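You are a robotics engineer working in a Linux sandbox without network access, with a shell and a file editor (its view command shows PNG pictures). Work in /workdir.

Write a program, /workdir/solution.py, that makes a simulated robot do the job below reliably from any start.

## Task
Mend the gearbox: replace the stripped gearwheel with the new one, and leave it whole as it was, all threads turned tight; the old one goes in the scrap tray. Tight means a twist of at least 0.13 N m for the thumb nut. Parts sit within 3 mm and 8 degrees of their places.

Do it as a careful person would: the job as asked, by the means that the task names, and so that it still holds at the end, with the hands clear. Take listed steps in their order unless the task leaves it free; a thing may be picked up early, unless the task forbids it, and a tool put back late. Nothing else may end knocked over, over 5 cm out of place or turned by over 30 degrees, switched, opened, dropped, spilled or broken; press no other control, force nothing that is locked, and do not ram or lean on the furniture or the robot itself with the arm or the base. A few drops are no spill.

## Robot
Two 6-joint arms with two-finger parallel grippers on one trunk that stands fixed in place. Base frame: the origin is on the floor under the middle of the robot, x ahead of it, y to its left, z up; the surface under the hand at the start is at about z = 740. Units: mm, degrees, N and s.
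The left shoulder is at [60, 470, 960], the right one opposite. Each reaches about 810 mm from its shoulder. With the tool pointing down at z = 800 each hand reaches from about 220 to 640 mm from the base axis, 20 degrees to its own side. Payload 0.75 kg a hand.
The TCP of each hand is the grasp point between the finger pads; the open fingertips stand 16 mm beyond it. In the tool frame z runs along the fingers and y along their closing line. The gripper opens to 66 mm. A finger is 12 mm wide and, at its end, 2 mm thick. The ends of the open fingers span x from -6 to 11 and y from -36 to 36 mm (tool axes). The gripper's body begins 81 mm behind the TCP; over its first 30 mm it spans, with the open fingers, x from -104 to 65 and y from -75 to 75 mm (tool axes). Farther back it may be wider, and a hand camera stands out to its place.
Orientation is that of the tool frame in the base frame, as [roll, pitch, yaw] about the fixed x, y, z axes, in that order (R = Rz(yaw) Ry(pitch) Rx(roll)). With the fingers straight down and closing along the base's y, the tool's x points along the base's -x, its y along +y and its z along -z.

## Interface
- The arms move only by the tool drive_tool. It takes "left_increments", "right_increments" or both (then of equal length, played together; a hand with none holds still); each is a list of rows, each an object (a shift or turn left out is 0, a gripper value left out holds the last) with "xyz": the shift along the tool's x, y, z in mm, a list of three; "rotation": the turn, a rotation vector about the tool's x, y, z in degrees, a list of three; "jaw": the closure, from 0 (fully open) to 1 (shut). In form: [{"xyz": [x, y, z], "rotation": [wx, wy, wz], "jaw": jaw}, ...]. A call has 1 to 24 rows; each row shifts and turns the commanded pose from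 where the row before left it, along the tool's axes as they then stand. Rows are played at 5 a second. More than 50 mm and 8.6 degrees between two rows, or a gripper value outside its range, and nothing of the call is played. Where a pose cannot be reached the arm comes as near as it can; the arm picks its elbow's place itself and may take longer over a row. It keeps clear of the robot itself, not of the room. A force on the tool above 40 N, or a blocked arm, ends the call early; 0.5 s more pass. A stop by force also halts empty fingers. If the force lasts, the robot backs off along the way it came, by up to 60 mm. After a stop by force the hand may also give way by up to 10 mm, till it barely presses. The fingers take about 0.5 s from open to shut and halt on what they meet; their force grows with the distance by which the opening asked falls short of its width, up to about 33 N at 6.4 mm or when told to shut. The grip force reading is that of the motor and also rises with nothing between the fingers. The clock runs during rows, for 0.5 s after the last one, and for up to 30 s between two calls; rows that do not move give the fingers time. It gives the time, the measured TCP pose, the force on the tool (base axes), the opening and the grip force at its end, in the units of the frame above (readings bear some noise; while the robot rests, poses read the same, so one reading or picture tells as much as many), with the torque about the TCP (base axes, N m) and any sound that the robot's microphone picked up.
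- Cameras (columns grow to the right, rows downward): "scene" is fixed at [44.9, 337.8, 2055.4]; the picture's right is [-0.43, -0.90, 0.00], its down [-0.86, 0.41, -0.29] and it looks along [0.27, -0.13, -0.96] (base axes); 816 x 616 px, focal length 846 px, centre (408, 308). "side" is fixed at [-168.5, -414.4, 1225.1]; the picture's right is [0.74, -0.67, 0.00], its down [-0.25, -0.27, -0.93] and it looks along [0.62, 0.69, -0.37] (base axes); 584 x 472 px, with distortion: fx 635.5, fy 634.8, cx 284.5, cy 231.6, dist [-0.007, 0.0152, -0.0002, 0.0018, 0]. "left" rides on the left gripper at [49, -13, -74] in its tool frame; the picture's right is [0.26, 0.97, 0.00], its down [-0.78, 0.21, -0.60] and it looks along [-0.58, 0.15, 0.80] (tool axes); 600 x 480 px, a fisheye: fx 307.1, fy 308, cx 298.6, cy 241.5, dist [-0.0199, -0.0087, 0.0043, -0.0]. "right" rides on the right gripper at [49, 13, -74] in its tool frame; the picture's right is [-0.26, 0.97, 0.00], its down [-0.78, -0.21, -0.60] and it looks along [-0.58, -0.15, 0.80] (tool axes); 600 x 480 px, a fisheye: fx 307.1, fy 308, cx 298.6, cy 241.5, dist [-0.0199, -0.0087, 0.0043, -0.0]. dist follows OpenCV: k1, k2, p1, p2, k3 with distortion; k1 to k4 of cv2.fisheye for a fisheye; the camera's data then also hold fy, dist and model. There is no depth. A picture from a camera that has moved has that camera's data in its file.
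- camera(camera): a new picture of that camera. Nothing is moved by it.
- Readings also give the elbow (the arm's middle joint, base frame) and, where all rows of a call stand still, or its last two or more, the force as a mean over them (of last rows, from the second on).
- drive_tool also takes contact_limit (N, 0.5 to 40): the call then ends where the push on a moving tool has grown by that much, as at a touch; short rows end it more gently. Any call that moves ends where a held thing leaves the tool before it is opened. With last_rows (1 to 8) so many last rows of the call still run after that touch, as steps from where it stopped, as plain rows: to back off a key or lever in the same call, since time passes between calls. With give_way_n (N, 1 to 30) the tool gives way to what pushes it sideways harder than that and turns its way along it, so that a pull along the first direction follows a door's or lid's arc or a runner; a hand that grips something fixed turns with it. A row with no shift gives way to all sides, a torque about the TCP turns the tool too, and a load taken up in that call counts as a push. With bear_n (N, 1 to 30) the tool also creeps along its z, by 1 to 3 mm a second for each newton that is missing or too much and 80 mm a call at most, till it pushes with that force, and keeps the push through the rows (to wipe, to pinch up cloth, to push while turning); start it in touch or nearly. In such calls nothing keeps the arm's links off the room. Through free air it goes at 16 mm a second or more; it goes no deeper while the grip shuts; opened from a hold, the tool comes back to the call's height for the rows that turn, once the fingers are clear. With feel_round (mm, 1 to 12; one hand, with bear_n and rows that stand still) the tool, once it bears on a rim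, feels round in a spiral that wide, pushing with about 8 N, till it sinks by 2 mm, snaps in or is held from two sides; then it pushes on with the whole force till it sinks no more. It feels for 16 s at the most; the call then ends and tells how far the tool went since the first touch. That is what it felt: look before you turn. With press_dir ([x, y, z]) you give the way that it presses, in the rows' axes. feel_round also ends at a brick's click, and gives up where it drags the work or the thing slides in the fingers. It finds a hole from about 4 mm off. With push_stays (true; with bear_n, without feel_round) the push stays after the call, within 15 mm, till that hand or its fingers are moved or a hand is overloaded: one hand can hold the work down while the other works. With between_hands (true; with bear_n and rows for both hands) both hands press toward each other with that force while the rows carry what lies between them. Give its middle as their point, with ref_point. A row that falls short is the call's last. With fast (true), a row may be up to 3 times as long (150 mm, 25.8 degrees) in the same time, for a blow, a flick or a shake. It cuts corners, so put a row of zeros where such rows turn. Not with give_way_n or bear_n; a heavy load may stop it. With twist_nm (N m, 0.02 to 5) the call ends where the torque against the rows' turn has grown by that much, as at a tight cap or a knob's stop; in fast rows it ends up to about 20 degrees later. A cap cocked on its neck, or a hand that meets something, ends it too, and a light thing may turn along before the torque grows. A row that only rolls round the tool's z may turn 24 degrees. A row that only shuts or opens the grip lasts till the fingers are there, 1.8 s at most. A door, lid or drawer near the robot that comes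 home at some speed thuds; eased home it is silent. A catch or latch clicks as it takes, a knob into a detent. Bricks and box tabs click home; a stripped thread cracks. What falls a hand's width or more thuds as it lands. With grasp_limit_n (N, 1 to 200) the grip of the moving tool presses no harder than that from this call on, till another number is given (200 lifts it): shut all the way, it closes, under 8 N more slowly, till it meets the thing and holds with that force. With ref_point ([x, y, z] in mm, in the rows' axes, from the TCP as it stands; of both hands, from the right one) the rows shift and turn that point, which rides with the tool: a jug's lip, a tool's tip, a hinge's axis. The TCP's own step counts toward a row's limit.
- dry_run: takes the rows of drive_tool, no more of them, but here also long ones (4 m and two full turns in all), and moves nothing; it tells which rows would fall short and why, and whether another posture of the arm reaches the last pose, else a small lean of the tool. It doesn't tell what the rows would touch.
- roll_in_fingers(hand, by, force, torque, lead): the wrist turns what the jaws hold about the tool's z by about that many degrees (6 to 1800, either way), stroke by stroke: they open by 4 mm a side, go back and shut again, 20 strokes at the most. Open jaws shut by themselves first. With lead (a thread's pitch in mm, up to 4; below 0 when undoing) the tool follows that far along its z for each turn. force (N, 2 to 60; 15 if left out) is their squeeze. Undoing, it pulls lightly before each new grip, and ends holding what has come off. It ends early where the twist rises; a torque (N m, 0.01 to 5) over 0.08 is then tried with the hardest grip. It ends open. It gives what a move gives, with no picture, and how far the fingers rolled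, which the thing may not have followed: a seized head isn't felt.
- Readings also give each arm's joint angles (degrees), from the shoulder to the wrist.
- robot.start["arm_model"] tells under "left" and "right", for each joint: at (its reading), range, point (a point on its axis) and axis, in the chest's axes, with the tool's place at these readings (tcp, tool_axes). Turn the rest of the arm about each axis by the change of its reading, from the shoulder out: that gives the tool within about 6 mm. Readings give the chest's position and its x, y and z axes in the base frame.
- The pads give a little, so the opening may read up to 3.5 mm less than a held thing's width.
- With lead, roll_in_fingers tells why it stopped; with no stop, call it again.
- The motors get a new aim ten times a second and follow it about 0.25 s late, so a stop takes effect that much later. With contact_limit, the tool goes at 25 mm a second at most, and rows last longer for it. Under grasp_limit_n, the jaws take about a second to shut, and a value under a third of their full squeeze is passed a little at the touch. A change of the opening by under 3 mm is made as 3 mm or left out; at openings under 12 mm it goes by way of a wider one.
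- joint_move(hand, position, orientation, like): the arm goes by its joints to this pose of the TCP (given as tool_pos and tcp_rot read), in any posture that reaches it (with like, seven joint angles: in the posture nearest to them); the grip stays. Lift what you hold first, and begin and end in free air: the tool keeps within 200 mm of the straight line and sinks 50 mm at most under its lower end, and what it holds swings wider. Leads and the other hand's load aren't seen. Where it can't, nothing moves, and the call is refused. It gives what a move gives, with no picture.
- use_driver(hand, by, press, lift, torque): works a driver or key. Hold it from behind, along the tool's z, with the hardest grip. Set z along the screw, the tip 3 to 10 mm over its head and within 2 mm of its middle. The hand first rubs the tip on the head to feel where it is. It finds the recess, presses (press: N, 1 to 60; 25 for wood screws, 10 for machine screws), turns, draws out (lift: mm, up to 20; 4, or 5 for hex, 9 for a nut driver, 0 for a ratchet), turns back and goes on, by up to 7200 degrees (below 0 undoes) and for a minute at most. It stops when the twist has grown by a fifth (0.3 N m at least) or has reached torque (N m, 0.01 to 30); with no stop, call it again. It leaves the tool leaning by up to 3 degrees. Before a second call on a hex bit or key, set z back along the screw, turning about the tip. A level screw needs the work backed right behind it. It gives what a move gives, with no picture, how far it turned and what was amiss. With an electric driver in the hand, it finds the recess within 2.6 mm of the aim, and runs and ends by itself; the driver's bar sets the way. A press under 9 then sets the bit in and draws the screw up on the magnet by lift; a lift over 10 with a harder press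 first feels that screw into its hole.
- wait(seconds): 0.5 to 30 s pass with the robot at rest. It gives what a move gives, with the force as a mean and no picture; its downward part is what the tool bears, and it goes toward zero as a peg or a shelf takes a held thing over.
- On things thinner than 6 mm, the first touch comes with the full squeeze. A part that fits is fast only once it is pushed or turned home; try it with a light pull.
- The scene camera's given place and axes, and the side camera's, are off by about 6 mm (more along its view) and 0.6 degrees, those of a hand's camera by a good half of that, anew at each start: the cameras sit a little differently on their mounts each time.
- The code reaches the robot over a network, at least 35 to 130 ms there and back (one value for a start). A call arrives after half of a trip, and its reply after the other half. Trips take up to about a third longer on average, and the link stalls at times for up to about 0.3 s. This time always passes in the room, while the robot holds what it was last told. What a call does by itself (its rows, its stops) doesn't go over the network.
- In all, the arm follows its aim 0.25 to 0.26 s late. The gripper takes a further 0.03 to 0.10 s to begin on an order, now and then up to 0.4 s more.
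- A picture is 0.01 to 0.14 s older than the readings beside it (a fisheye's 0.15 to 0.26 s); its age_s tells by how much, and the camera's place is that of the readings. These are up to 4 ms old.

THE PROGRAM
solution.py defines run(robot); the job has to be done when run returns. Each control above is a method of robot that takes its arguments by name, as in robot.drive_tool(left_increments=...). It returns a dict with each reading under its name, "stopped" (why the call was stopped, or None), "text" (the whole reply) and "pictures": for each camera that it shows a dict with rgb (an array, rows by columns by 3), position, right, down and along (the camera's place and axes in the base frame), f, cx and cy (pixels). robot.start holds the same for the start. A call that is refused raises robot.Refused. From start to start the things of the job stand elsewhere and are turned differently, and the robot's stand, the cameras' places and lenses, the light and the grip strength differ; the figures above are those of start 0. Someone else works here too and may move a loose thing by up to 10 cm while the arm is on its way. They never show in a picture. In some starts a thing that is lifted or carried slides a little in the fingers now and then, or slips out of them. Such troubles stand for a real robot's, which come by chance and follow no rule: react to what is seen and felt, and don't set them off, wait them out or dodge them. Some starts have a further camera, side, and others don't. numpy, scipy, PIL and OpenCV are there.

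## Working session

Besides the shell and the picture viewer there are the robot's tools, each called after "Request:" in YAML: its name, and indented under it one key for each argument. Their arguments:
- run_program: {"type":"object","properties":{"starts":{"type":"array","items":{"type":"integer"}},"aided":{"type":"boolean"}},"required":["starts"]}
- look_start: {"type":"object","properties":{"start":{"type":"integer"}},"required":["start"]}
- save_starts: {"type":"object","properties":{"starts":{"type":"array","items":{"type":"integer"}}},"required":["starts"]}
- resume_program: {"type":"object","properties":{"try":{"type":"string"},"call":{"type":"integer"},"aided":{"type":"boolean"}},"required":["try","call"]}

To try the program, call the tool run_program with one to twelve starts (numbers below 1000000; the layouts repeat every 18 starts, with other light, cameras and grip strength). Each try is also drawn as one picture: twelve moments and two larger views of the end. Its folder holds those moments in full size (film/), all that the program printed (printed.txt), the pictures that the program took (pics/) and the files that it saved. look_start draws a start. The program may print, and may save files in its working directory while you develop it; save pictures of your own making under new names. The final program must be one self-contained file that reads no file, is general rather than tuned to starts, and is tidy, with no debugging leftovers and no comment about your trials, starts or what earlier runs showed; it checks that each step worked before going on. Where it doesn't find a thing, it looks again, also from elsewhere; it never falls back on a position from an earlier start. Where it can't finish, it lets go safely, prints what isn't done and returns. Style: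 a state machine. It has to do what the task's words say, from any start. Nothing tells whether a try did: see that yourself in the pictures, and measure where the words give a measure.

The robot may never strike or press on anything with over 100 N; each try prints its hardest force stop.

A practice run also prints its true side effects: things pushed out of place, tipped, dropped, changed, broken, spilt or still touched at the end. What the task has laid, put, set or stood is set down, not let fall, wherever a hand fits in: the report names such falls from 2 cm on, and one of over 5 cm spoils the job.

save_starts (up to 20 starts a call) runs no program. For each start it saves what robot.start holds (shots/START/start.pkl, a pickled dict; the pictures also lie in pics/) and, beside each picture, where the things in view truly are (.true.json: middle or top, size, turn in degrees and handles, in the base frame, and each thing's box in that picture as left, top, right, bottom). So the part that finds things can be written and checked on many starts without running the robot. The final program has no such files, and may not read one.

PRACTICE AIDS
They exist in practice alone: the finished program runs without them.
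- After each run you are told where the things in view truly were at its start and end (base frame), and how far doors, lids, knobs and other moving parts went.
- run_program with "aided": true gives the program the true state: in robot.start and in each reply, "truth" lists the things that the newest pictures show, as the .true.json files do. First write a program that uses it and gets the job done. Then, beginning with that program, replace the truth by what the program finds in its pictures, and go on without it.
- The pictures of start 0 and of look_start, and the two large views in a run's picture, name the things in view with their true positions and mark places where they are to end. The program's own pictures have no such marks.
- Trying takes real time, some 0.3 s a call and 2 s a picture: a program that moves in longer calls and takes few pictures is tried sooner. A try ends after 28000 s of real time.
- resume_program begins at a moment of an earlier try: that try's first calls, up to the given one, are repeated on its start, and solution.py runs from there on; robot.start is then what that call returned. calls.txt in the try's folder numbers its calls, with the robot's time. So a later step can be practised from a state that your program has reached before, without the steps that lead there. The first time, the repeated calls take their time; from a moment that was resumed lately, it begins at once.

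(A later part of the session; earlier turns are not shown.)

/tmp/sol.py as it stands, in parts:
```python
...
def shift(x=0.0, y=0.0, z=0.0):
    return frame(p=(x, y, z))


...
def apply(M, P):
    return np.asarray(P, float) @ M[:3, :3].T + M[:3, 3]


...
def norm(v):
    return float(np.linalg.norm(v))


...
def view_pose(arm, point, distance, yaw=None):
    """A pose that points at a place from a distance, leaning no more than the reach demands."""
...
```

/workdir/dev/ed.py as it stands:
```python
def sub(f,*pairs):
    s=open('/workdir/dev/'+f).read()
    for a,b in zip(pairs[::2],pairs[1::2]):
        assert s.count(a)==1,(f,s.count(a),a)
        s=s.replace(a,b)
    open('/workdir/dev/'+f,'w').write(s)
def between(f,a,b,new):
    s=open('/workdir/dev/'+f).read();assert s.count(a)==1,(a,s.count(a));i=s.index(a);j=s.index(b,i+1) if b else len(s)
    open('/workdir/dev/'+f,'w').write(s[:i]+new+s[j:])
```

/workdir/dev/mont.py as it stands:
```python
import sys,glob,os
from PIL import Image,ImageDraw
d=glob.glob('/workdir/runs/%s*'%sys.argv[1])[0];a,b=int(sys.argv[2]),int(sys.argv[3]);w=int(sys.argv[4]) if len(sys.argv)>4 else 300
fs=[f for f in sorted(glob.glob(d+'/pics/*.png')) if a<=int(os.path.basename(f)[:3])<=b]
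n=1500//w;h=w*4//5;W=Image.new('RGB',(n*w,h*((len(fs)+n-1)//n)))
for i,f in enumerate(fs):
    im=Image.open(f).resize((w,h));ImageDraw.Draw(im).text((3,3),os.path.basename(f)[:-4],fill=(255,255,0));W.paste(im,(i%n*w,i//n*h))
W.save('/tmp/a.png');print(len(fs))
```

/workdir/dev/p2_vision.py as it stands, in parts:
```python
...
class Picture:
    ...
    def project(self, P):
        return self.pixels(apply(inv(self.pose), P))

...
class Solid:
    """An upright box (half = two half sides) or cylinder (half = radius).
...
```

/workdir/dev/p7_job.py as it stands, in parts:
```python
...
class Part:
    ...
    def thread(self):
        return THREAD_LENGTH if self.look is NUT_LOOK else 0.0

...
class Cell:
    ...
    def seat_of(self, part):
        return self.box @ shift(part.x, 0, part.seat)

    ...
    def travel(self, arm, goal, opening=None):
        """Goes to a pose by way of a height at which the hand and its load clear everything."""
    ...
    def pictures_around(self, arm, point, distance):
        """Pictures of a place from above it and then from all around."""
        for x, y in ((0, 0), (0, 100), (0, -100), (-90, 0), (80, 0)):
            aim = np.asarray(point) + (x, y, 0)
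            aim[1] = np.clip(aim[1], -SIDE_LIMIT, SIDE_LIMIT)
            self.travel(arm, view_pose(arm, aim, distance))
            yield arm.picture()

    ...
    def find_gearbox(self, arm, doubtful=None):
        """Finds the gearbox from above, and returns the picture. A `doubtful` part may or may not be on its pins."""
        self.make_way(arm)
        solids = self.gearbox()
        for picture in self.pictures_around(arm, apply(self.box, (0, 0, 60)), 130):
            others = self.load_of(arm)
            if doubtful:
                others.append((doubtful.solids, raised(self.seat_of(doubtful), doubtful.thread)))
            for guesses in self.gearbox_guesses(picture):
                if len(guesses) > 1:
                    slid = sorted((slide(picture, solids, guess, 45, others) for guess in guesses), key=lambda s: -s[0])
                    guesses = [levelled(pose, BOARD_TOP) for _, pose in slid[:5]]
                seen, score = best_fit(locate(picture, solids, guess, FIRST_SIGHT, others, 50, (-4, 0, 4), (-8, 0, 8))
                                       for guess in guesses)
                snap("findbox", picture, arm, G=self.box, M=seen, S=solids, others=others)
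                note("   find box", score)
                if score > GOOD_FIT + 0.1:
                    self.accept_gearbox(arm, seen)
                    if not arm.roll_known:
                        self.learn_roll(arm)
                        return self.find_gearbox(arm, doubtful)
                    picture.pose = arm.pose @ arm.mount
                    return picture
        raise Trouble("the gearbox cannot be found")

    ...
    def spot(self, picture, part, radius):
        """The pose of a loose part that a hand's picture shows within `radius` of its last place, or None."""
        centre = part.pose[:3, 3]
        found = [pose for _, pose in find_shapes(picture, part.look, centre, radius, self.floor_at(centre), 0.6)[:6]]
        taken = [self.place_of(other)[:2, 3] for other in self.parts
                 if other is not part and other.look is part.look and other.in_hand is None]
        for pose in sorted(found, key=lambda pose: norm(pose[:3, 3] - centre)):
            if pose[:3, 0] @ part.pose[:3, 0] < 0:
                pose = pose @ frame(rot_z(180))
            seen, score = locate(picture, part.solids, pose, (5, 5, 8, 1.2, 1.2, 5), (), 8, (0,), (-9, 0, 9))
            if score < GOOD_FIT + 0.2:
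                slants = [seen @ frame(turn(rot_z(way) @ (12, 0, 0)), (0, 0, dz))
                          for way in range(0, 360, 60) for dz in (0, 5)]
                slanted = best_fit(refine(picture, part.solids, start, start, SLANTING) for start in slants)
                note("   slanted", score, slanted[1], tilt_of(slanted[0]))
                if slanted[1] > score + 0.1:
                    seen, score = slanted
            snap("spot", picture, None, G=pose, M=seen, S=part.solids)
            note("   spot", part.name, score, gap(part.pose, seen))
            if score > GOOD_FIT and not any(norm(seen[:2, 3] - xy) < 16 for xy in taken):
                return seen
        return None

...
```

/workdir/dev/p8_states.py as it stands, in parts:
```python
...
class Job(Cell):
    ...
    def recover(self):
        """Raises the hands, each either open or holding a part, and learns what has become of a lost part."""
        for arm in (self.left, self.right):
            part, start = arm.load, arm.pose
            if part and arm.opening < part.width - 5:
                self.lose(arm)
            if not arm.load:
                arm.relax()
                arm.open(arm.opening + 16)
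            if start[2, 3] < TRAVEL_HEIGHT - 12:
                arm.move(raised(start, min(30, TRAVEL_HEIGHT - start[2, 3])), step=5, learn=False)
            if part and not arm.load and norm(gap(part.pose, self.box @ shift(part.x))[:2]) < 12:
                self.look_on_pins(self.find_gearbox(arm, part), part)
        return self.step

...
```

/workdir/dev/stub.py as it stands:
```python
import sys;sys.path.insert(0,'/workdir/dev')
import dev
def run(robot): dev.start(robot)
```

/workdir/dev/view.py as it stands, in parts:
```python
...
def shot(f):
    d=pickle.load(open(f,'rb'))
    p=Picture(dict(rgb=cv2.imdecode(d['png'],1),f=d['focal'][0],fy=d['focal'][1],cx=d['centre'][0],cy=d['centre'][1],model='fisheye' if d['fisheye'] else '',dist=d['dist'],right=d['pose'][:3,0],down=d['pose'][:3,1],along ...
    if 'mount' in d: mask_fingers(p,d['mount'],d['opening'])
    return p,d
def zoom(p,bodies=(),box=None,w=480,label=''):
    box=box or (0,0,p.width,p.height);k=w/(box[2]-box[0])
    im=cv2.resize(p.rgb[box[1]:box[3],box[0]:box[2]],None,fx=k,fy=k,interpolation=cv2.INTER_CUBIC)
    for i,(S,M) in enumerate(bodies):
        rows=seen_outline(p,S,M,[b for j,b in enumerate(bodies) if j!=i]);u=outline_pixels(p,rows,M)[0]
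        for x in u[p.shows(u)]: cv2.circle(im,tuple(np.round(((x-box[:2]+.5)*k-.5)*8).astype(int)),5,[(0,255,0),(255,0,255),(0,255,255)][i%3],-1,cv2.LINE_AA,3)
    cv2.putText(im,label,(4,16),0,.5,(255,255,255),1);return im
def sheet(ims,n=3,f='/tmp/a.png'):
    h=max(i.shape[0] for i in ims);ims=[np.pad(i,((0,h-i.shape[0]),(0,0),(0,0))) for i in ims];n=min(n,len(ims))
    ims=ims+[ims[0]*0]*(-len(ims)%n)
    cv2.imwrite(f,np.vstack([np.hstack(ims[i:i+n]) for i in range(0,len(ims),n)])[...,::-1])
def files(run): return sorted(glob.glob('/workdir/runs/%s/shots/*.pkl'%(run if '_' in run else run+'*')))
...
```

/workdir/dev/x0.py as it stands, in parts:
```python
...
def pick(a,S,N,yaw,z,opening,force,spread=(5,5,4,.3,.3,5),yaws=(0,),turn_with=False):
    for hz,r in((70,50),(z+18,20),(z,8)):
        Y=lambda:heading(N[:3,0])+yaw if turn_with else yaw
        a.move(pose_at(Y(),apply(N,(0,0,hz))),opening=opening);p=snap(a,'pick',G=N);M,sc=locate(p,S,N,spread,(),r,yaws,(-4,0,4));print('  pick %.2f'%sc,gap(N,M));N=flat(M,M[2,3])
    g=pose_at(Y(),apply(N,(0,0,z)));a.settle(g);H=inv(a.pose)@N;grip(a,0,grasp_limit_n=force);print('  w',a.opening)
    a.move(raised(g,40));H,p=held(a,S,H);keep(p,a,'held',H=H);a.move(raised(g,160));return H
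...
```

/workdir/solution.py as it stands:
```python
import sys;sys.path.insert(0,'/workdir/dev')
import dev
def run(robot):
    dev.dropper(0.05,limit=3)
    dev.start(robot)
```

```bash
cd /workdir/runs; grep -A14 "LOST right" 036_start2/log.txt | cut -c1-170; echo ----; grep -A22 "LOST new" 036_start7/log.txt | cut -c1-170; echo ---; grep -A12 "LOST left" 036_start11/log.txt | cut -c1-170; echo ---;  grep -A40 "LOST right" 036_start8/log.txt | cut -c1-170 | grep -v "fix \[\|score\|holes"
```

```text
   LOST right thumb nut [345.36   9.41 853.52]
   find box 0.80
      fix [ 0.01  0.43 -0.05] box [-0.25  2.6   0.05] tool [  2.12  -0.09 189.98]
   height right thumb nut 3.00 0.00
== FIT_NUTS call 397 clock 650.10
   spot right thumb nut 0.78 [-11.86   6.94   0.11  -0.04  -0.17   0.  ]
   spot right thumb nut 0.80 [ 3.15 11.41 -0.32 -0.03 -0.35  0.  ]
TROUBLE the right thumb nut cannot be found
== RECOVER call 416 clock 675.90
  TRUE [('gearbox bed', [327.0, 64.0, 799.0], -76.0, 0), ('gearwheel', [331.0, 47.0, 817.0], -134.0, 0), ('bearing bar', [327.0, 64.0, 831.0], -76.0, 0), ('thumb nut', [4
== FIT_NUTS call 421 clock 680.10
   spot right thumb nut 0.78 [-11.94   7.05   0.41  -0.09  -0.09   0.  ]
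   spot right thumb nut 0.81 [ 3.04 11.54  0.16  0.   -0.25  0.  ]
TROUBLE the right thumb nut cannot be found
== RECOVER call 440 clock 706.80
----
   LOST new gearwheel [359.67  91.76 832.97]
   find box 0.76
      fix [-0.01 -0.03  0.04] box [-0.42  0.17  0.05] tool [  0.02   0.97 190.55]
   height new gearwheel 1.12 0.26
== FIT_GEAR call 270 clock 461.30
   slanted 0.73 0.75 1.98
   spot new gearwheel 0.73 [ -23.88 -164.      1.37   -0.83   -0.5   -51.38]
   grasp cost 92.06
   closer 0.72 [-1.39 -1.37  0.41 -0.22 -0.18  0.01]
   closer 0.67 [-0.05  1.48  2.47  1.53 -0.26  0.03]
   grasp new gearwheel -93.05 12 [-0.08  0.13  0.64 -0.09  0.13  0.13]
   held 0.64 chg [ 0.21  0.62 -1.4   0.62 -0.19 -0.14] at [ 3.61 -0.13 18.19] 48.10
   weak 0.62
   score 0.62
      fix [-0.46 -0.92  0.74] box [-3.86 -4.9   1.27] tool [ 17.05   2.62 148.  ]
   held 0.70 chg [ 0.24  0.08 -0.19 -0.12  0.79  0.03] at [ 3.85 -0.05 18.  ] 48.10
   weak 0.56
   score 0.56
      fix [ 0.33 -0.32  0.13] box [ 0.17 -1.08  0.24] tool [ 21.05  -1.37 116.09]
   held 0.71 chg [ 0.01 -0.13 -0.52 -0.04 -1.41  0.01] at [ 3.86 -0.19 17.48] 48.10
      holes [16.05 -1.56 82.82]
      holes [16.05 -1.56 82.82]
   held 0.38 chg [ 0.25 -0.32  0.45  1.9  -2.79 -0.41] at [ 4.12 -0.5  17.93] 48.10
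---
   LOST left thumb nut [501.73 326.76 878.61]
== REMOVE_NUTS call 113 clock 195.40
   spot left thumb nut 0.75 [-42.09 -20.43  11.13  -0.56   0.15  45.13]
   spot new gearwheel 0.79 [-4.15  4.44 -1.36 -0.58 -0.29 -0.  ]
   grasp cost 0.00
   closer 0.59 [-3.37 -2.89 -2.93 -0.23 -0.39  0.  ]
   closer 0.43 [ 1.29 -1.12 -3.28 -0.58 -0.08 -0.  ]
TROUBLE the left thumb nut is not where it was
== RECOVER call 120 clock 204.00
  TRUE [('gearbox bed', [386.0, 82.0, 799.0], -103.0, 0), ('gearwheel', [510.0, 122.0, 757.0], -79.0, 0), ('bearing bar', [386.0, 82.0, 831.0], -103.0, 0), ('thumb nut', 
== REMOVE_NUTS call 126 clock 210.90
   slanted 0.62 0.74 13.20
   spot left thumb nut 0.74 [  3.55   2.66   3.27   7.62 -10.83   0.3 ]
---
   LOST right thumb nut [303.91 330.39 878.32]
== FIT_NUTS call 396 clock 673.30
   spot right thumb nut 0.81 [135.02   0.04   4.17   0.77  -0.01   0.28]
   spot right thumb nut 0.80 [-44.88  38.7   -4.62   0.04  -0.38   0.28]
   grasp cost 0.00
   closer 0.73 [-0.85 -0.42  2.14 -0.06 -0.1   0.  ]
   closer 0.76 [ 0.32  0.1  -1.77  0.29 -0.33  0.  ]
   grasp right thumb nut -26.93 0 [-0.22 -0.42  0.71 -0.    0.27 -0.09]
   held 0.76 chg [-0.22  0.52 -0.05 -0.36  0.72 -0.01] at [ 1.05  0.33 20.27] 25.30
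   held 0.71 chg [-0.24  0.1   0.32 -0.34 -0.4   0.01] at [ 0.81  0.43 20.59] 25.30
   held 0.70 chg [ 0.21 -0.05 -0.18  0.17  0.41 -0.01] at [ 1.02  0.37 20.41] 25.30
   held 0.64 chg [ 0.28  0.15 -0.87 -0.69 -0.14  0.  ] at [ 1.3   0.52 19.55] 25.30
PROBE 0 (np.float64(4.722682647185721), array([-0.27, -0.07,  1.22,  0.03,  0.03, -0.22])) -4.30
   held 0.69 chg [-0.1  -0.11  0.83  0.57  0.68 -0.02] at [ 1.2   0.41 20.37] 25.30
   seated -4.27
   weak 0.61
   height right thumb nut -0.05 0.63
   find box 0.85
   weak 0.65
   weak 0.62
   height right thumb nut 7.81 0.35
TROUBLE the right thumb nut is not on its stud
== RECOVER call 436 clock 730.90
  TRUE [('gearbox bed', [383.0, 92.0, 799.0], -85.0, 0), ('gearwheel', [385.0, 76.0, 817.0], 116.0, 0), ('bearing bar', [383.0, 93.0, 831.0], -85.0, 0), ('thumb nut', [43
```

```bash
cd /workdir/dev; for r in 036_start8 036_start11 036_start6 036_start9 036_start7 036_start2 036_start10; do echo $r; python view.py $r | tr ' ' '\n' | grep -n "spot\|closer" | cut -d: -f2 | tr '\n' ' ' | cut -c1-700; echo; done
```

```text
036_start8
007_spot 008_closer 009_closer 053_spot 054_spot 055_spot 056_closer 057_closer 071_spot 072_spot 073_closer 074_closer 083_spot 084_closer 085_closer 094_spot 095_spot 096_closer 097_closer 099_spot 100_spot 101_closer 102_closer 

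036_start11
022_spot 023_spot 024_closer 025_closer 026_spot 027_closer 028_closer 029_spot 030_closer 031_closer 032_spot 033_closer 034_closer 035_spot 036_closer 037_closer 038_spot 039_closer 040_closer 041_spot 042_closer 043_closer 

036_start6
007_spot 008_closer 009_closer 040_spot 041_spot 042_spot 043_closer 044_closer 067_spot 068_closer 069_closer 070_spot 071_closer 072_spot 073_closer 074_spot 075_closer 076_spot 077_closer 078_spot 079_closer 080_spot 081_closer 

036_start9
056_spot 057_spot 058_closer 059_spot 060_closer 061_closer 062_spot 063_closer 064_closer 065_spot 066_closer 067_spot 068_closer 069_spot 070_closer 071_spot 072_closer 

036_start7
044_spot 045_closer 046_closer 051_spot 052_spot 053_spot 054_spot 055_closer 056_closer 061_spot 062_closer 063_closer 075_spot 076_spot 077_spot 078_spot 079_spot 080_spot 

036_start2
023_spot 024_closer 025_closer 061_spot 062_spot 063_closer 064_closer 073_spot 074_spot 075_spot 076_closer 077_closer 086_spot 087_spot 088_closer 089_closer 108_spot 109_spot 110_spot 111_spot 112_spot 113_spot 114_spot 115_spot 116_spot 117_spot 118_spot 119_spot 120_spot 121_spot 122_spot 123_spot 

036_start10
007_spot 008_closer 009_closer 029_spot 030_spot 031_closer 032_closer 035_spot 036_spot 037_closer 038_closer 041_spot 042_spot 043_closer 044_closer 077_spot 078_spot 079_spot 080_spot 081_closer 082_closer 091_spot 092_closer 093_closer 102_spot 103_spot 104_closer 105_closer 124_spot 125_closer 126_closer 135_spot 136_closer 137_spot 138_spot 139_spot 140_closer 141_spot 142_spot 143_spot 144_spot 145_spot 146_spot 147_spot 148_spot 149_spot 150_spot 
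```

```bash
cd /workdir/dev; cat > pick.py <<'E'
from view import *
# python pick.py run:idx[:half] ...   crops around the fitted body
ims=[]
for a in sys.argv[1:]:
    r,i,*h=a.split(':');f=files(r)[int(i)-1];p,d=shot(f);h=int(h[0]) if h else 60
    if h:
        u=np.clip(p.project(apply(d['M'],(0,0,7))),(h,h),(600-h,480-h)).astype(int);box=(u[0]-h,u[1]-h,u[0]+h,u[1]+h)
    else: box=(60,0,540,480)
    ims.append(zoom(p,(),box,360,a))
sheet(ims,4)
E
python pick.py 036_start8:100:40 036_start8:101:50 036_start8:102 036_start8:85 036_start11:22:40 036_start11:25 036_start6:67:80 036_start6:68:90 036_start9:56:90 036_start9:61:110 036_start7:43:0 036_start2:107:0
```

```text
(no output)
```

View /tmp/a.png

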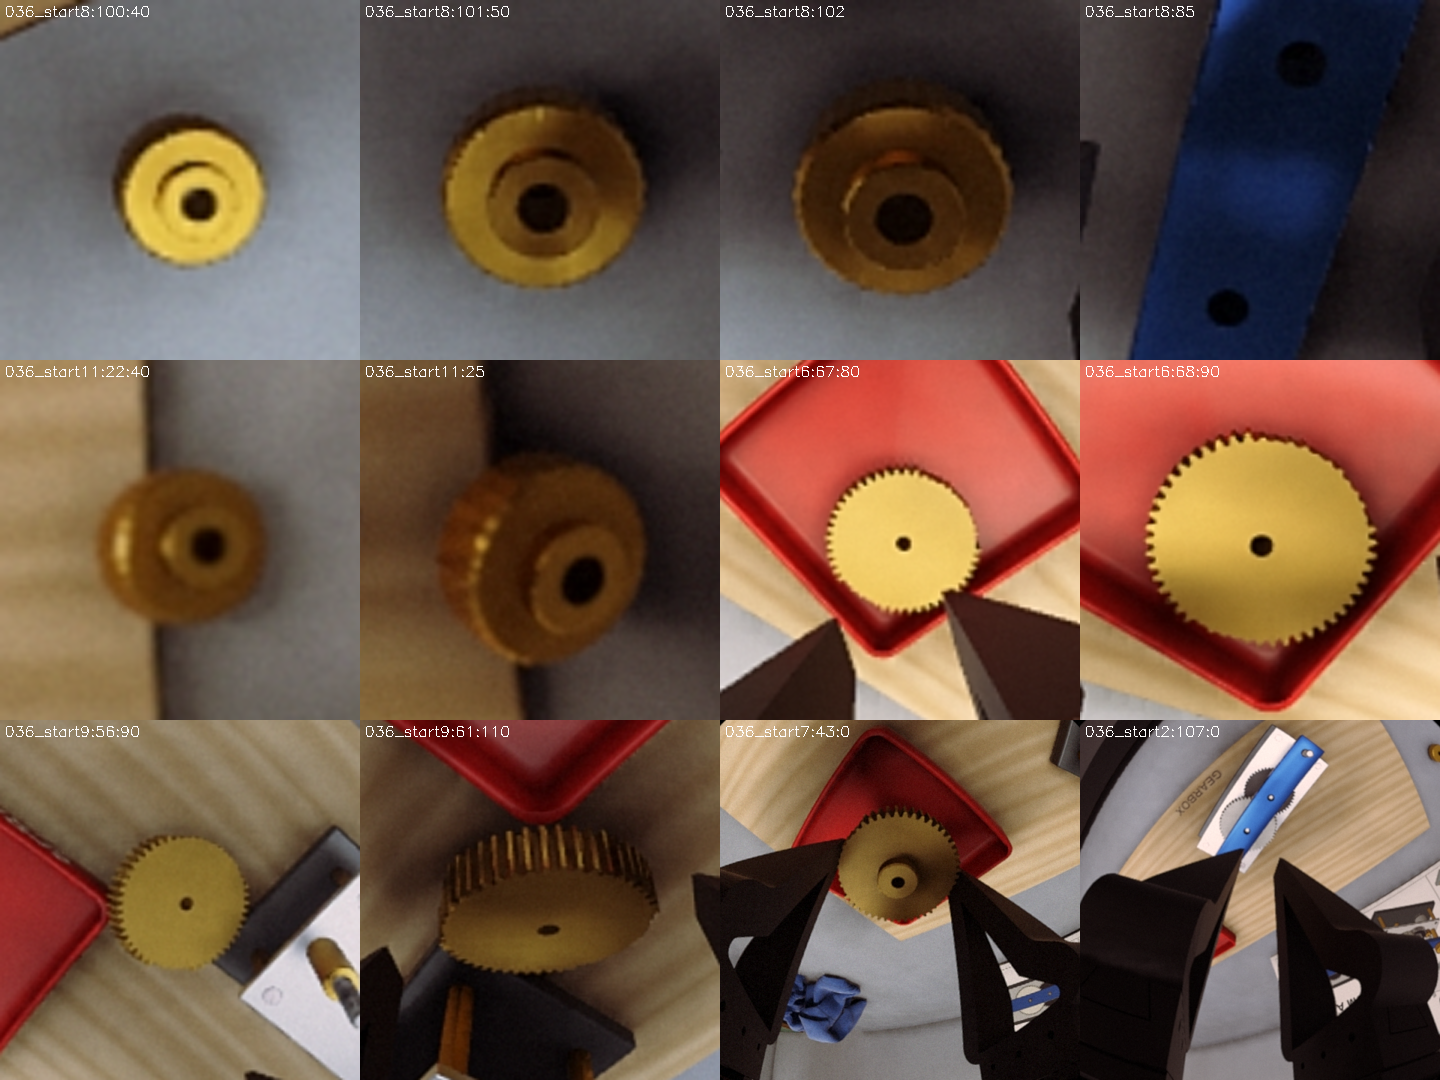

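```bash
cd /workdir/dev; python - <<'E'
from ed import *
sub('p7_job.py','''            self.travel(arm, view_pose(arm, aim, distance))
''','''            self.travel(arm, view_pose(arm, aim, distance), opening=None if arm.load else FULL_OPENING)
''',
'''self.pictures_around(arm, apply(self.box, (0, 0, 60)), 130)''','''self.pictures_around(arm, apply(self.box, (doubtful.x if doubtful else 0, 0, 60)), 130)''',
'''if other is not part and other.look is part.look and''','''if other is not part and other.width == part.width and''')
sub('p8_states.py','''norm(gap(part.pose, self.box @ shift(part.x))[:2]) < 12:''','''norm(gap(part.pose, self.seat_of(part))[:2]) < 30:''')
E
cp stub.py ../solution.py
```

```text
(no output)
```

Request:
run_program:
  starts: [55,56,57,58,59,60,61,62,63,64,65,66]
  aided: true

```text
start 55: the program ran to its end; ended at 1041 s after 630 calls; force stops 0; side effects: none; picture: runs/037_start55/film.png
truly, at the start (base frame, mm): gearbox bed middle [343.0, 23.0, 799.0], turned -62.0 degrees; idler gear middle [335.0, 38.0, 809.0], turned -62.0 degrees; gearwheel middle [495.0, 170.0, 753.0], turned -170.0 degrees; bearing bar middle [343.0, 23.0, 831.0], turned -62.0 degrees; thumb nut middle [314.0, 78.0, 843.0], turned -62.0 degrees; thumb nut middle [372.0, -32.0, 843.0], turned -62.0 degrees; stripped gearwheel middle [351.0, 8.0, 817.0], turned -62.0 degrees; scrap top [419.0, -137.0, 753.0], turned -113.0 degrees; scrap tray middle [419.0, -137.0, 760.0], turned -113.0 degrees; gearbox work board middle [389.0, 4.0, 744.0], turned -78.0 degrees; gearbox leaflet middle [719.0, -9.0, 873.0], turned -91.0 degrees
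truly, at the end (base frame, mm): gearbox bed middle [342.0, 27.0, 799.0], turned -62.0 degrees; idler gear middle [334.0, 42.0, 809.0], turned -62.0 degrees; gearwheel middle [350.0, 12.0, 817.0], turned -63.0 degrees; bearing bar middle [342.0, 27.0, 831.0], turned -62.0 degrees; thumb nut middle [313.0, 81.0, 843.0], turned -125.0 degrees; thumb nut middle [372.0, -28.0, 843.0], turned -143.0 degrees; stripped gearwheel middle [420.0, -135.0, 761.0], turned -118.0 degrees; scrap top [419.0, -137.0, 753.0], turned -113.0 degrees; blue club t-shirt middle [514.0, -465.0, 775.0], its own corners (two of the hem, then the upper outer ends) [[539.0, -524.0, 741.0], [491.0, -474.0, 741.0], [525.0, -359.0, 741.0], [553.0, -440.0, 741.0]], the middle of its top edge [536.0, -449.0, 817.0], 17% lying open; scrap tray middle [419.0, -137.0, 760.0], turned -113.0 degrees
While fitting the new gearwheel: the new gearwheel is not where it was.
The gearbox is mended, and the stripped gearwheel lies in the scrap tray.

start 56: the program ran to its end; ended at 948 s after 601 calls; force stops 0; side effects: none; picture: runs/037_start56/film.png
truly, at the start (base frame, mm): gearbox bed middle [351.0, 24.0, 799.0], turned -75.0 degrees; idler gear middle [346.0, 41.0, 809.0], turned -75.0 degrees; gearwheel middle [490.0, 141.0, 757.0], turned -158.0 degrees; bearing bar middle [351.0, 24.0, 831.0], turned -75.0 degrees; thumb nut middle [334.0, 84.0, 843.0], turned -75.0 degrees; thumb nut middle [367.0, -35.0, 843.0], turned -75.0 degrees; stripped gearwheel middle [355.0, 8.0, 817.0], turned -75.0 degrees; scrap top [417.0, -156.0, 753.0], turned -91.0 degrees; scrap tray middle [417.0, -156.0, 760.0], turned -91.0 degrees; gearbox work board middle [381.0, 13.0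, 744.0], turned -91.0 degrees; gearbox leaflet middle [665.0, 92.0, 873.0], turned -95.0 degrees
truly, at the end (base frame, mm): gearbox bed middle [350.0, 29.0, 799.0], turned -75.0 degrees; idler gear middle [346.0, 45.0, 809.0], turned -75.0 degrees; gearwheel middle [354.0, 13.0, 817.0], turned -131.0 degrees; bearing bar middle [350.0, 29.0, 831.0], turned -75.0 degrees; thumb nut middle [334.0, 89.0, 843.0], turned -154.0 degrees; thumb nut middle [366.0, -31.0, 843.0], turned -146.0 degrees; stripped gearwheel middle [416.0, -157.0, 761.0], turned -98.0 degrees; scrap top [417.0, -156.0, 753.0], turned -91.0 degrees; blue club t-shirt middle [464.0, -465.0, 775.0], its own corners (two of the hem, then the upper outer ends) [[488.0, -525.0, 741.0], [441.0, -474.0, 741.0], [475.0, -359.0, 741.0], [503.0, -440.0, 741.0]], the middle of its top edge [486.0, -449.0, 817.0], 17% lying open; scrap tray middle [417.0, -156.0, 760.0], turned -91.0 degrees; tape measure middle [650.0, 554.0, 773.0], turned -115.0 degrees
The gearbox is mended, and the stripped gearwheel lies in the scrap tray.

start 57: the program ran to its end; ended at 945 s after 572 calls; force stops 0; side effects: none; picture: runs/037_start57/film.png
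truly, at the start (base frame, mm): gearbox bed middle [337.0, 58.0, 799.0], turned -82.0 degrees; idler gear middle [335.0, 75.0, 809.0], turned -82.0 degrees; gearwheel middle [460.0, 145.0, 757.0], turned 149.0 degrees; bearing bar middle [337.0, 58.0, 831.0], turned -82.0 degrees; thumb nut middle [329.0, 120.0, 843.0], turned -82.0 degrees; thumb nut middle [346.0, -3.0, 843.0], turned -82.0 degrees; stripped gearwheel middle [340.0, 42.0, 817.0], turned -82.0 degrees; scrap top [417.0, -159.0, 753.0], turned 156.0 degrees; gearbox work board middle [391.0, -10.0, 744.0], turned -82.0 degrees; scrap tray middle [417.0, -159.0, 760.0], turned 156.0 degrees
truly, at the end (base frame, mm): gearbox bed middle [338.0, 59.0, 799.0], turned -82.0 degrees; idler gear middle [336.0, 76.0, 809.0], turned -82.0 degrees; gearwheel middle [340.0, 42.0, 817.0], turned 159.0 degrees; bearing bar middle [338.0, 60.0, 831.0], turned -82.0 degrees; thumb nut middle [329.0, 121.0, 843.0], turned 148.0 degrees; thumb nut middle [346.0, -2.0, 843.0], turned 166.0 degrees; stripped gearwheel middle [418.0, -161.0, 761.0], turned -118.0 degrees; scrap top [418.0, -159.0, 753.0], turned 156.0 degrees; blue club t-shirt middle [464.0, -465.0, 775.0], its own corners (two of the hem, then the upper outer ends) [[488.0, -525.0, 741.0], [441.0, -474.0, 741.0], [475.0, -359.0, 741.0], [503.0, -440.0, 741.0]], the middle of its top edge [486.0, -449.0, 817.0], 17% lying open; scrap tray middle [418.0, -159.0, 760.0], turned 156.0 degrees; tape measure middle [650.0, 554.0, 773.0], turned -115.0 degrees
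!! 276 stopped in row 5 (left hand): the held thing left the tool; the commanded pose is now the measured one []
While fitting the bearing bar: the left arm was stopped: stopped in row 5 (left hand): the held thing left the tool; the commanded pose is now the measured one.
While fitting the bearing bar: the bearing bar is not where it was.
The gearbox is mended, and the stripped gearwheel lies in the scrap tray.

start 58: the program ran to its end; ended at 1041 s after 691 calls; force stops 0; side effects: none; picture: runs/037_start58/film.png
truly, at the start (base frame, mm): gearbox bed middle [390.0, 69.0, 799.0], turned -71.0 degrees; idler gear middle [385.0, 85.0, 809.0], turned -71.0 degrees; gearwheel middle [512.0, 254.0, 757.0], turned -129.0 degrees; bearing bar middle [390.0, 69.0, 831.0], turned -71.0 degrees; thumb nut middle [371.0, 128.0, 843.0], turned -71.0 degrees; thumb nut middle [410.0, 11.0, 843.0], turned -71.0 degrees; stripped gearwheel middle [396.0, 53.0, 817.0], turned -71.0 degrees; scrap top [479.0, -106.0, 753.0], turned -83.0 degrees; gearbox work board middle [419.0, 56.0, 744.0], turned -83.0 degrees; scrap tray middle [479.0, -106.0, 760.0], turned -83.0 degrees
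truly, at the end (base frame, mm): gearbox bed middle [388.0, 71.0, 799.0], turned -72.0 degrees; idler gear middle [383.0, 88.0, 809.0], turned -72.0 degrees; gearwheel middle [393.0, 56.0, 817.0], turned -106.0 degrees; bearing bar middle [388.0, 72.0, 831.0], turned -72.0 degrees; thumb nut middle [369.0, 130.0, 843.0], turned -152.0 degrees; thumb nut middle [408.0, 13.0, 843.0], turned -48.0 degrees; stripped gearwheel middle [479.0, -107.0, 761.0], turned -119.0 degrees; scrap top [483.0, -109.0, 753.0], turned -83.0 degrees; blue club t-shirt middle [564.0, -465.0, 775.0], its own corners (two of the hem, then the upper outer ends) [[589.0, -524.0, 741.0], [541.0, -474.0, 741.0], [575.0, -359.0, 741.0], [603.0, -440.0, 741.0]], the middle of its top edge [586.0, -449.0, 817.0], 17% lying open
While screwing the thumb nuts tight: the left thumb nut is not where it was.
The gearbox is mended, and the stripped gearwheel lies in the scrap tray.

start 59: the program ran to its end; ended at 959 s after 560 calls; force stops 0; side effects: none; picture: runs/037_start59/film.png
truly, at the start (base frame, mm): gearbox bed middle [422.0, 58.0, 799.0], turned -128.0 degrees; idler gear middle [433.0, 71.0, 809.0], turned -128.0 degrees; gearwheel middle [489.0, 256.0, 757.0], turned -156.0 degrees; bearing bar middle [422.0, 58.0, 831.0], turned -128.0 degrees; thumb nut middle [460.0, 107.0, 843.0], turned -128.0 degrees; thumb nut middle [385.0, 9.0, 843.0], turned -128.0 degrees; stripped gearwheel middle [412.0, 44.0, 817.0], turned -128.0 degrees; scrap top [472.0, -118.0, 753.0], turned -108.0 degrees; scrap tray middle [472.0, -118.0, 760.0], turned -108.0 degrees; gearbox work board middle [402.0, 26.0, 744.0], turned -90.0 degrees; gearbox leaflet middle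 [653.0, 168.0, 873.0], turned -90.0 degrees
truly, at the end (base frame, mm): gearbox bed middle [423.0, 59.0, 799.0], turned -128.0 degrees; idler gear middle [433.0, 73.0, 809.0], turned -128.0 degrees; gearwheel middle [412.0, 46.0, 817.0], turned -103.0 degrees; bearing bar middle [422.0, 60.0, 831.0], turned -127.0 degrees; thumb nut middle [461.0, 109.0, 843.0], turned 39.0 degrees; thumb nut middle [385.0, 10.0, 843.0], turned 104.0 degrees; stripped gearwheel middle [473.0, -117.0, 761.0], turned 168.0 degrees; scrap top [474.0, -114.0, 753.0], turned -108.0 degrees; blue club t-shirt middle [464.0, -465.0, 775.0], its own corners (two of the hem, then the upper outer ends) [[489.0, -525.0, 741.0], [441.0, -474.0, 741.0], [475.0, -359.0, 741.0], [503.0, -440.0, 741.0]], the middle of its top edge [486.0, -449.0, 817.0], 17% lying open; tape measure middle [650.0, 554.0, 773.0], turned -115.0 degrees
The gearbox is mended, and the stripped gearwheel lies in the scrap tray.

start 60: the program ran to its end; ended at 1170 s after 728 calls; force stops 0; side effects: none; picture: runs/037_start60/film.png
truly, at the start (base frame, mm): gearbox bed middle [466.0, 35.0, 799.0], turned -96.0 degrees; idler gear middle [467.0, 52.0, 809.0], turned -96.0 degrees; gearwheel middle [356.0, 112.0, 757.0], turned -20.0 degrees; bearing bar middle [466.0, 35.0, 831.0], turned -96.0 degrees; thumb nut middle [472.0, 97.0, 843.0], turned -96.0 degrees; thumb nut middle [459.0, -26.0, 843.0], turned -96.0 degrees; stripped gearwheel middle [464.0, 18.0, 817.0], turned -96.0 degrees; scrap top [442.0, -119.0, 753.0], turned -114.0 degrees; scrap tray middle [442.0, -119.0, 760.0], turned -114.0 degrees; gearbox work board middle [426.0, 32.0, 744.0], turned -98.0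 degrees
truly, at the end (base frame, mm): gearbox bed middle [460.0, 37.0, 799.0], turned -96.0 degrees; idler gear middle [462.0, 54.0, 809.0], turned -97.0 degrees; gearwheel middle [458.0, 20.0, 817.0], turned -135.0 degrees; bearing bar middle [460.0, 37.0, 831.0], turned -96.0 degrees; thumb nut middle [467.0, 99.0, 843.0], turned 123.0 degrees; thumb nut middle [453.0, -25.0, 843.0], turned -134.0 degrees; stripped gearwheel middle [443.0, -118.0, 761.0], turned -143.0 degrees; scrap top [441.0, -117.0, 753.0], turned -114.0 degrees; blue club t-shirt middle [564.0, -465.0, 775.0], its own corners (two of the hem, then the upper outer ends) [[588.0, -525.0, 741.0], [541.0, -474.0, 741.0], [575.0, -359.0, 741.0], [603.0, -440.0, 741.0]], the middle of its top edge [586.0, -449.0, 817.0], 17% lying open
!! 40 stopped in row 5 (left hand): the held thing left the tool; the commanded pose is now the measured one ['heard: thud']
While drawing the gearbox within reach: the left arm was stopped: stopped in row 5 (left hand): the held thing left the tool; the commanded pose is now the measured one.
While screwing the thumb nuts tight: the left thumb nut sits askew in the fingers.
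The gearbox is mended, and the stripped gearwheel lies in the scrap tray.

start 61: the program ran to its end; ended at 942 s after 614 calls; force stops 0; side effects: none; picture: runs/037_start61/film.png
truly, at the start (base frame, mm): gearbox bed middle [347.0, 99.0, 799.0], turned -55.0 degrees; idler gear middle [337.0, 112.0, 809.0], turned -55.0 degrees; gearwheel middle [501.0, 230.0, 757.0], turned -21.0 degrees; bearing bar middle [347.0, 99.0, 831.0], turned -55.0 degrees; thumb nut middle [311.0, 149.0, 843.0], turned -55.0 degrees; thumb nut middle [383.0, 48.0, 843.0], turned -55.0 degrees; stripped gearwheel middle [357.0, 85.0, 817.0], turned -55.0 degrees; scrap top [341.0, -84.0, 753.0], turned 92.0 degrees; scrap tray middle [341.0, -84.0, 760.0], turned 92.0 degrees; gearbox work board middle [352.0, 70.0, 744.0], turned -101.0 degrees; gearbox leaflet middle [696.0, 15.0, 873.0], turned -96.0 degrees
truly, at the end (base frame, mm): gearbox bed middle [338.0, 109.0, 799.0], turned -61.0 degrees; idler gear middle [330.0, 123.0, 809.0], turned -61.0 degrees; gearwheel middle [346.0, 94.0, 817.0], turned 23.0 degrees; bearing bar middle [338.0, 109.0, 831.0], turned -61.0 degrees; thumb nut middle [308.0, 163.0, 843.0], turned -141.0 degrees; thumb nut middle [368.0, 54.0, 843.0], turned -54.0 degrees; stripped gearwheel middle [334.0, -75.0, 761.0], turned -65.0 degrees; scrap top [340.0, -84.0, 753.0], turned 92.0 degrees; blue club t-shirt middle [464.0, -465.0, 775.0], its own corners (two of the hem, then the upper outer ends) [[488.0, -525.0, 741.0], [441.0, -474.0, 741.0], [475.0, -359.0, 741.0], [503.0, -440.0, 741.0]], the middle of its top edge [486.0, -449.0, 817.0], 17% lying open; tape measure middle [650.0, 554.0, 773.0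], turned -115.0 degrees
The gearbox is mended, and the stripped gearwheel lies in the scrap tray.

start 62: the program ran to its end; ended at 1138 s after 690 calls; force stops 0; side effects: none; picture: runs/037_start62/film.png
truly, at the start (base frame, mm): gearbox bed middle [427.0, 67.0, 799.0], turned -89.0 degrees; idler gear middle [427.0, 84.0, 809.0], turned -89.0 degrees; gearwheel middle [412.0, 219.0, 757.0], turned -49.0 degrees; bearing bar middle [427.0, 67.0, 831.0], turned -89.0 degrees; thumb nut middle [426.0, 129.0, 843.0], turned -89.0 degrees; thumb nut middle [429.0, 5.0, 843.0], turned -89.0 degrees; stripped gearwheel middle [428.0, 50.0, 817.0], turned -89.0 degrees; scrap top [472.0, -93.0, 753.0], turned 166.0 degrees; scrap tray middle [472.0, -93.0, 760.0], turned 166.0 degrees; gearbox work board middle [430.0, 40.0, 744.0], turned -92.0 degrees; gearbox leaflet middle [722.0, 84.0, 873.0], turned -83.0 degrees; blue club t-shirt middle [514.0, -415.0, 775.0], its own corners (two of the hem, then the upper outer ends) [[538.0, -475.0, 741.0], [491.0, -424.0, 741.0], [525.0, -309.0, 741.0], [553.0, -390.0, 741.0]], the middle of its top edge [536.0, -399.0, 817.0], 17% lying open
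truly, at the end (base frame, mm): gearbox bed middle [425.0, 66.0, 799.0], turned -88.0 degrees; idler gear middle [425.0, 83.0, 809.0], turned -88.0 degrees; gearwheel middle [426.0, 49.0, 817.0], turned -154.0 degrees; bearing bar middle [425.0, 67.0, 831.0], turned -88.0 degrees; thumb nut middle [423.0, 128.0, 843.0], turned 136.0 degrees; thumb nut middle [427.0, 4.0, 843.0], turned 158.0 degrees; stripped gearwheel middle [470.0, -96.0, 761.0], turned -137.0 degrees; scrap top [473.0, -93.0, 753.0], turned 166.0 degrees; blue club t-shirt middle [514.0, -415.0, 775.0], its own corners (two of the hem, then the upper outer ends) [[538.0, -475.0, 741.0], [491.0, -424.0, 741.0], [525.0, -309.0, 741.0], [553.0, -390.0, 741.0]], the middle of its top edge [536.0, -399.0, 817.0], 17% lying open
While screwing the thumb nuts tight: the left thumb nut is not where it was.
The gearbox is mended, and the stripped gearwheel lies in the scrap tray.

start 63: the program ran to its end; ended at 958 s after 612 calls; force stops 0; side effects: none; picture: runs/037_start63/film.png
truly, at the start (base frame, mm): gearbox bed middle [402.0, 69.0, 799.0], turned -81.0 degrees; idler gear middle [400.0, 86.0, 809.0], turned -81.0 degrees; gearwheel middle [550.0, 230.0, 757.0], turned 35.0 degrees; bearing bar middle [402.0, 69.0, 831.0], turned -81.0 degrees; thumb nut middle [393.0, 130.0, 843.0], turned -81.0 degrees; thumb nut middle [411.0, 8.0, 843.0], turned -81.0 degrees; stripped gearwheel middle [405.0, 52.0, 817.0], turned -81.0 degrees; scrap top [457.0, -85.0, 753.0], turned -96.0 degrees; scrap tray middle [457.0, -85.0, 760.0], turned -96.0 degrees; gearbox work board middle [434.0, 87.0, 744.0], turned -96.0 degrees
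truly, at the end (base frame, mm): gearbox bed middle [400.0, 72.0, 799.0], turned -81.0 degrees; idler gear middle [397.0, 89.0, 809.0], turned -82.0 degrees; gearwheel middle [402.0, 55.0, 817.0], turned 61.0 degrees; bearing bar middle [400.0, 72.0, 831.0], turned -82.0 degrees; thumb nut middle [390.0, 133.0, 843.0], turned 124.0 degrees; thumb nut middle [409.0, 10.0, 843.0], turned -179.0 degrees; stripped gearwheel middle [457.0, -83.0, 761.0], turned -122.0 degrees; scrap top [456.0, -82.0, 753.0], turned -96.0 degrees; blue club t-shirt middle [514.0, -415.0, 775.0], its own corners (two of the hem, then the upper outer ends) [[539.0, -474.0, 741.0], [491.0, -424.0, 741.0], [525.0, -309.0, 741.0], [553.0, -390.0, 741.0]], the middle of its top edge [536.0, -399.0, 817.0], 17% lying open
While screwing the thumb nuts tight: the right thumb nut sits askew in the fingers.
The gearbox is mended, and the stripped gearwheel lies in the scrap tray.

start 64: the program ran to its end; ended at 962 s after 580 calls; force stops 0; side effects: none; picture: runs/037_start64/film.png
truly, at the start (base frame, mm): gearbox bed middle [412.0, 80.0, 799.0], turned -68.0 degrees; idler gear middle [406.0, 96.0, 809.0], turned -68.0 degrees; gearwheel middle [543.0, 60.0, 757.0], turned -173.0 degrees; bearing bar middle [412.0, 80.0, 831.0], turned -68.0 degrees; thumb nut middle [389.0, 138.0, 843.0], turned -68.0 degrees; thumb nut middle [435.0, 23.0, 843.0], turned -68.0 degrees; stripped gearwheel middle [419.0, 65.0, 817.0], turned -68.0 degrees; scrap top [448.0, -94.0, 753.0], turned 33.0 degrees; scrap tray middle [448.0, -94.0, 760.0], turned 33.0 degrees; gearbox work board middle [431.0, 47.0, 744.0], turned -95.0 degrees; blue club t-shirt middle [514.0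, -415.0, 775.0], its own corners (two of the hem, then the upper outer ends) [[538.0, -475.0, 741.0], [491.0, -424.0, 741.0], [525.0, -309.0, 741.0], [553.0, -390.0, 741.0]], the middle of its top edge [536.0, -399.0, 817.0], 17% lying open
truly, at the end (base frame, mm): gearbox bed middle [405.0, 79.0, 799.0], turned -69.0 degrees; idler gear middle [398.0, 95.0, 809.0], turned -69.0 degrees; gearwheel middle [411.0, 63.0, 817.0], turned -165.0 degrees; bearing bar middle [405.0, 80.0, 831.0], turned -69.0 degrees; thumb nut middle [382.0, 137.0, 843.0], turned -98.0 degrees; thumb nut middle [427.0, 21.0, 843.0], turned -151.0 degrees; stripped gearwheel middle [449.0, -96.0, 761.0], turned -123.0 degrees; scrap top [448.0, -94.0, 753.0], turned 33.0 degrees; blue club t-shirt middle [514.0, -415.0, 775.0], its own corners (two of the hem, then the upper outer ends) [[538.0, -475.0, 741.0], [491.0, -424.0, 741.0], [525.0, -309.0, 741.0], [553.0, -390.0, 741.0]], the middle of its top edge [536.0, -399.0, 817.0], 17% lying open
While screwing the thumb nuts tight: the left thumb nut is not where it was.
The gearbox is mended, and the stripped gearwheel lies in the scrap tray.

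start 65: the program ran to its end; ended at 1083 s after 666 calls; force stops 0; side effects: none; picture: runs/037_start65/film.png
truly, at the start (base frame, mm): gearbox bed middle [407.0, 74.0, 799.0], turned -104.0 degrees; idler gear middle [411.0, 91.0, 809.0], turned -104.0 degrees; gearwheel middle [510.0, 122.0, 757.0], turned -79.0 degrees; bearing bar middle [406.0, 74.0, 831.0], turned -104.0 degrees; thumb nut middle [422.0, 134.0, 843.0], turned -104.0 degrees; thumb nut middle [391.0, 14.0, 843.0], turned -104.0 degrees; stripped gearwheel middle [402.0, 58.0, 817.0], turned -104.0 degrees; scrap top [459.0, -111.0, 753.0], turned -93.0 degrees; scrap tray middle [459.0, -111.0, 760.0], turned -93.0 degrees; gearbox work board middle [428.0, 59.0, 744.0], turned -93.0 degrees; blue club t-shirt middle [514.0, -415.0, 775.0], its own corners (two of the hem, then the upper outer ends) [[538.0, -475.0, 741.0], [491.0, -424.0, 741.0], [525.0, -309.0, 741.0], [553.0, -390.0, 741.0]], the middle of its top edge [536.0, -399.0, 817.0], 17% lying open
truly, at the end (base frame, mm): gearbox bed middle [403.0, 76.0, 799.0], turned -104.0 degrees; idler gear middle [407.0, 92.0, 809.0], turned -104.0 degrees; gearwheel middle [399.0, 59.0, 817.0], turned -81.0 degrees; bearing bar middle [403.0, 76.0, 831.0], turned -104.0 degrees; thumb nut middle [418.0, 136.0, 843.0], turned 148.0 degrees; thumb nut middle [389.0, 16.0, 843.0], turned -99.0 degrees; stripped gearwheel middle [458.0, -113.0, 761.0], turned -133.0 degrees; scrap top [460.0, -112.0, 753.0], turned -93.0 degrees; blue club t-shirt middle [514.0, -415.0, 775.0], its own corners (two of the hem, then the upper outer ends) [[538.0, -475.0, 741.0], [491.0, -424.0, 741.0], [525.0, -309.0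, 741.0], [553.0, -390.0, 741.0]], the middle of its top edge [536.0, -399.0, 817.0], 17% lying open
The gearbox is mended, and the stripped gearwheel lies in the scrap tray.

start 66: the program ran to its end; ended at 926 s after 572 calls; force stops 0; side effects: none; picture: runs/037_start66/film.png
truly, at the start (base frame, mm): gearbox bed middle [384.0, 77.0, 799.0], turned -83.0 degrees; idler gear middle [382.0, 94.0, 809.0], turned -83.0 degrees; gearwheel middle [411.0, 267.0, 757.0], turned 91.0 degrees; bearing bar middle [384.0, 77.0, 831.0], turned -83.0 degrees; thumb nut middle [377.0, 139.0, 843.0], turned -83.0 degrees; thumb nut middle [392.0, 15.0, 843.0], turned -83.0 degrees; stripped gearwheel middle [386.0, 60.0, 817.0], turned -83.0 degrees; scrap top [398.0, -131.0, 753.0], turned -100.0 degrees; scrap tray middle [398.0, -131.0, 760.0], turned -100.0 degrees; gearbox work board middle [389.0, 42.0, 744.0], turned -100.0 degrees; gearbox leaflet middle [671.0, 192.0, 873.0], turned -90.0 degrees
truly, at the end (base frame, mm): gearbox bed middle [379.0, 78.0, 799.0], turned -83.0 degrees; idler gear middle [377.0, 94.0, 809.0], turned -83.0 degrees; gearwheel middle [381.0, 61.0, 817.0], turned 57.0 degrees; bearing bar middle [379.0, 78.0, 831.0], turned -83.0 degrees; thumb nut middle [372.0, 139.0, 843.0], turned -133.0 degrees; thumb nut middle [387.0, 16.0, 843.0], turned -165.0 degrees; stripped gearwheel middle [394.0, -132.0, 761.0], turned -117.0 degrees; scrap top [399.0, -132.0, 753.0], turned -100.0 degrees; blue club t-shirt middle [464.0, -415.0, 775.0], its own corners (two of the hem, then the upper outer ends) [[488.0, -475.0, 741.0], [441.0, -424.0, 741.0], [475.0, -309.0, 741.0], [503.0, -390.0, 741.0]],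 the middle of its top edge [486.0, -399.0, 817.0], 17% lying open; scrap tray middle [399.0, -132.0, 760.0], turned -100.0 degrees; tape measure middle [650.0, 604.0, 773.0], turned -115.0 degrees
The gearbox is mended, and the stripped gearwheel lies in the scrap tray.
```

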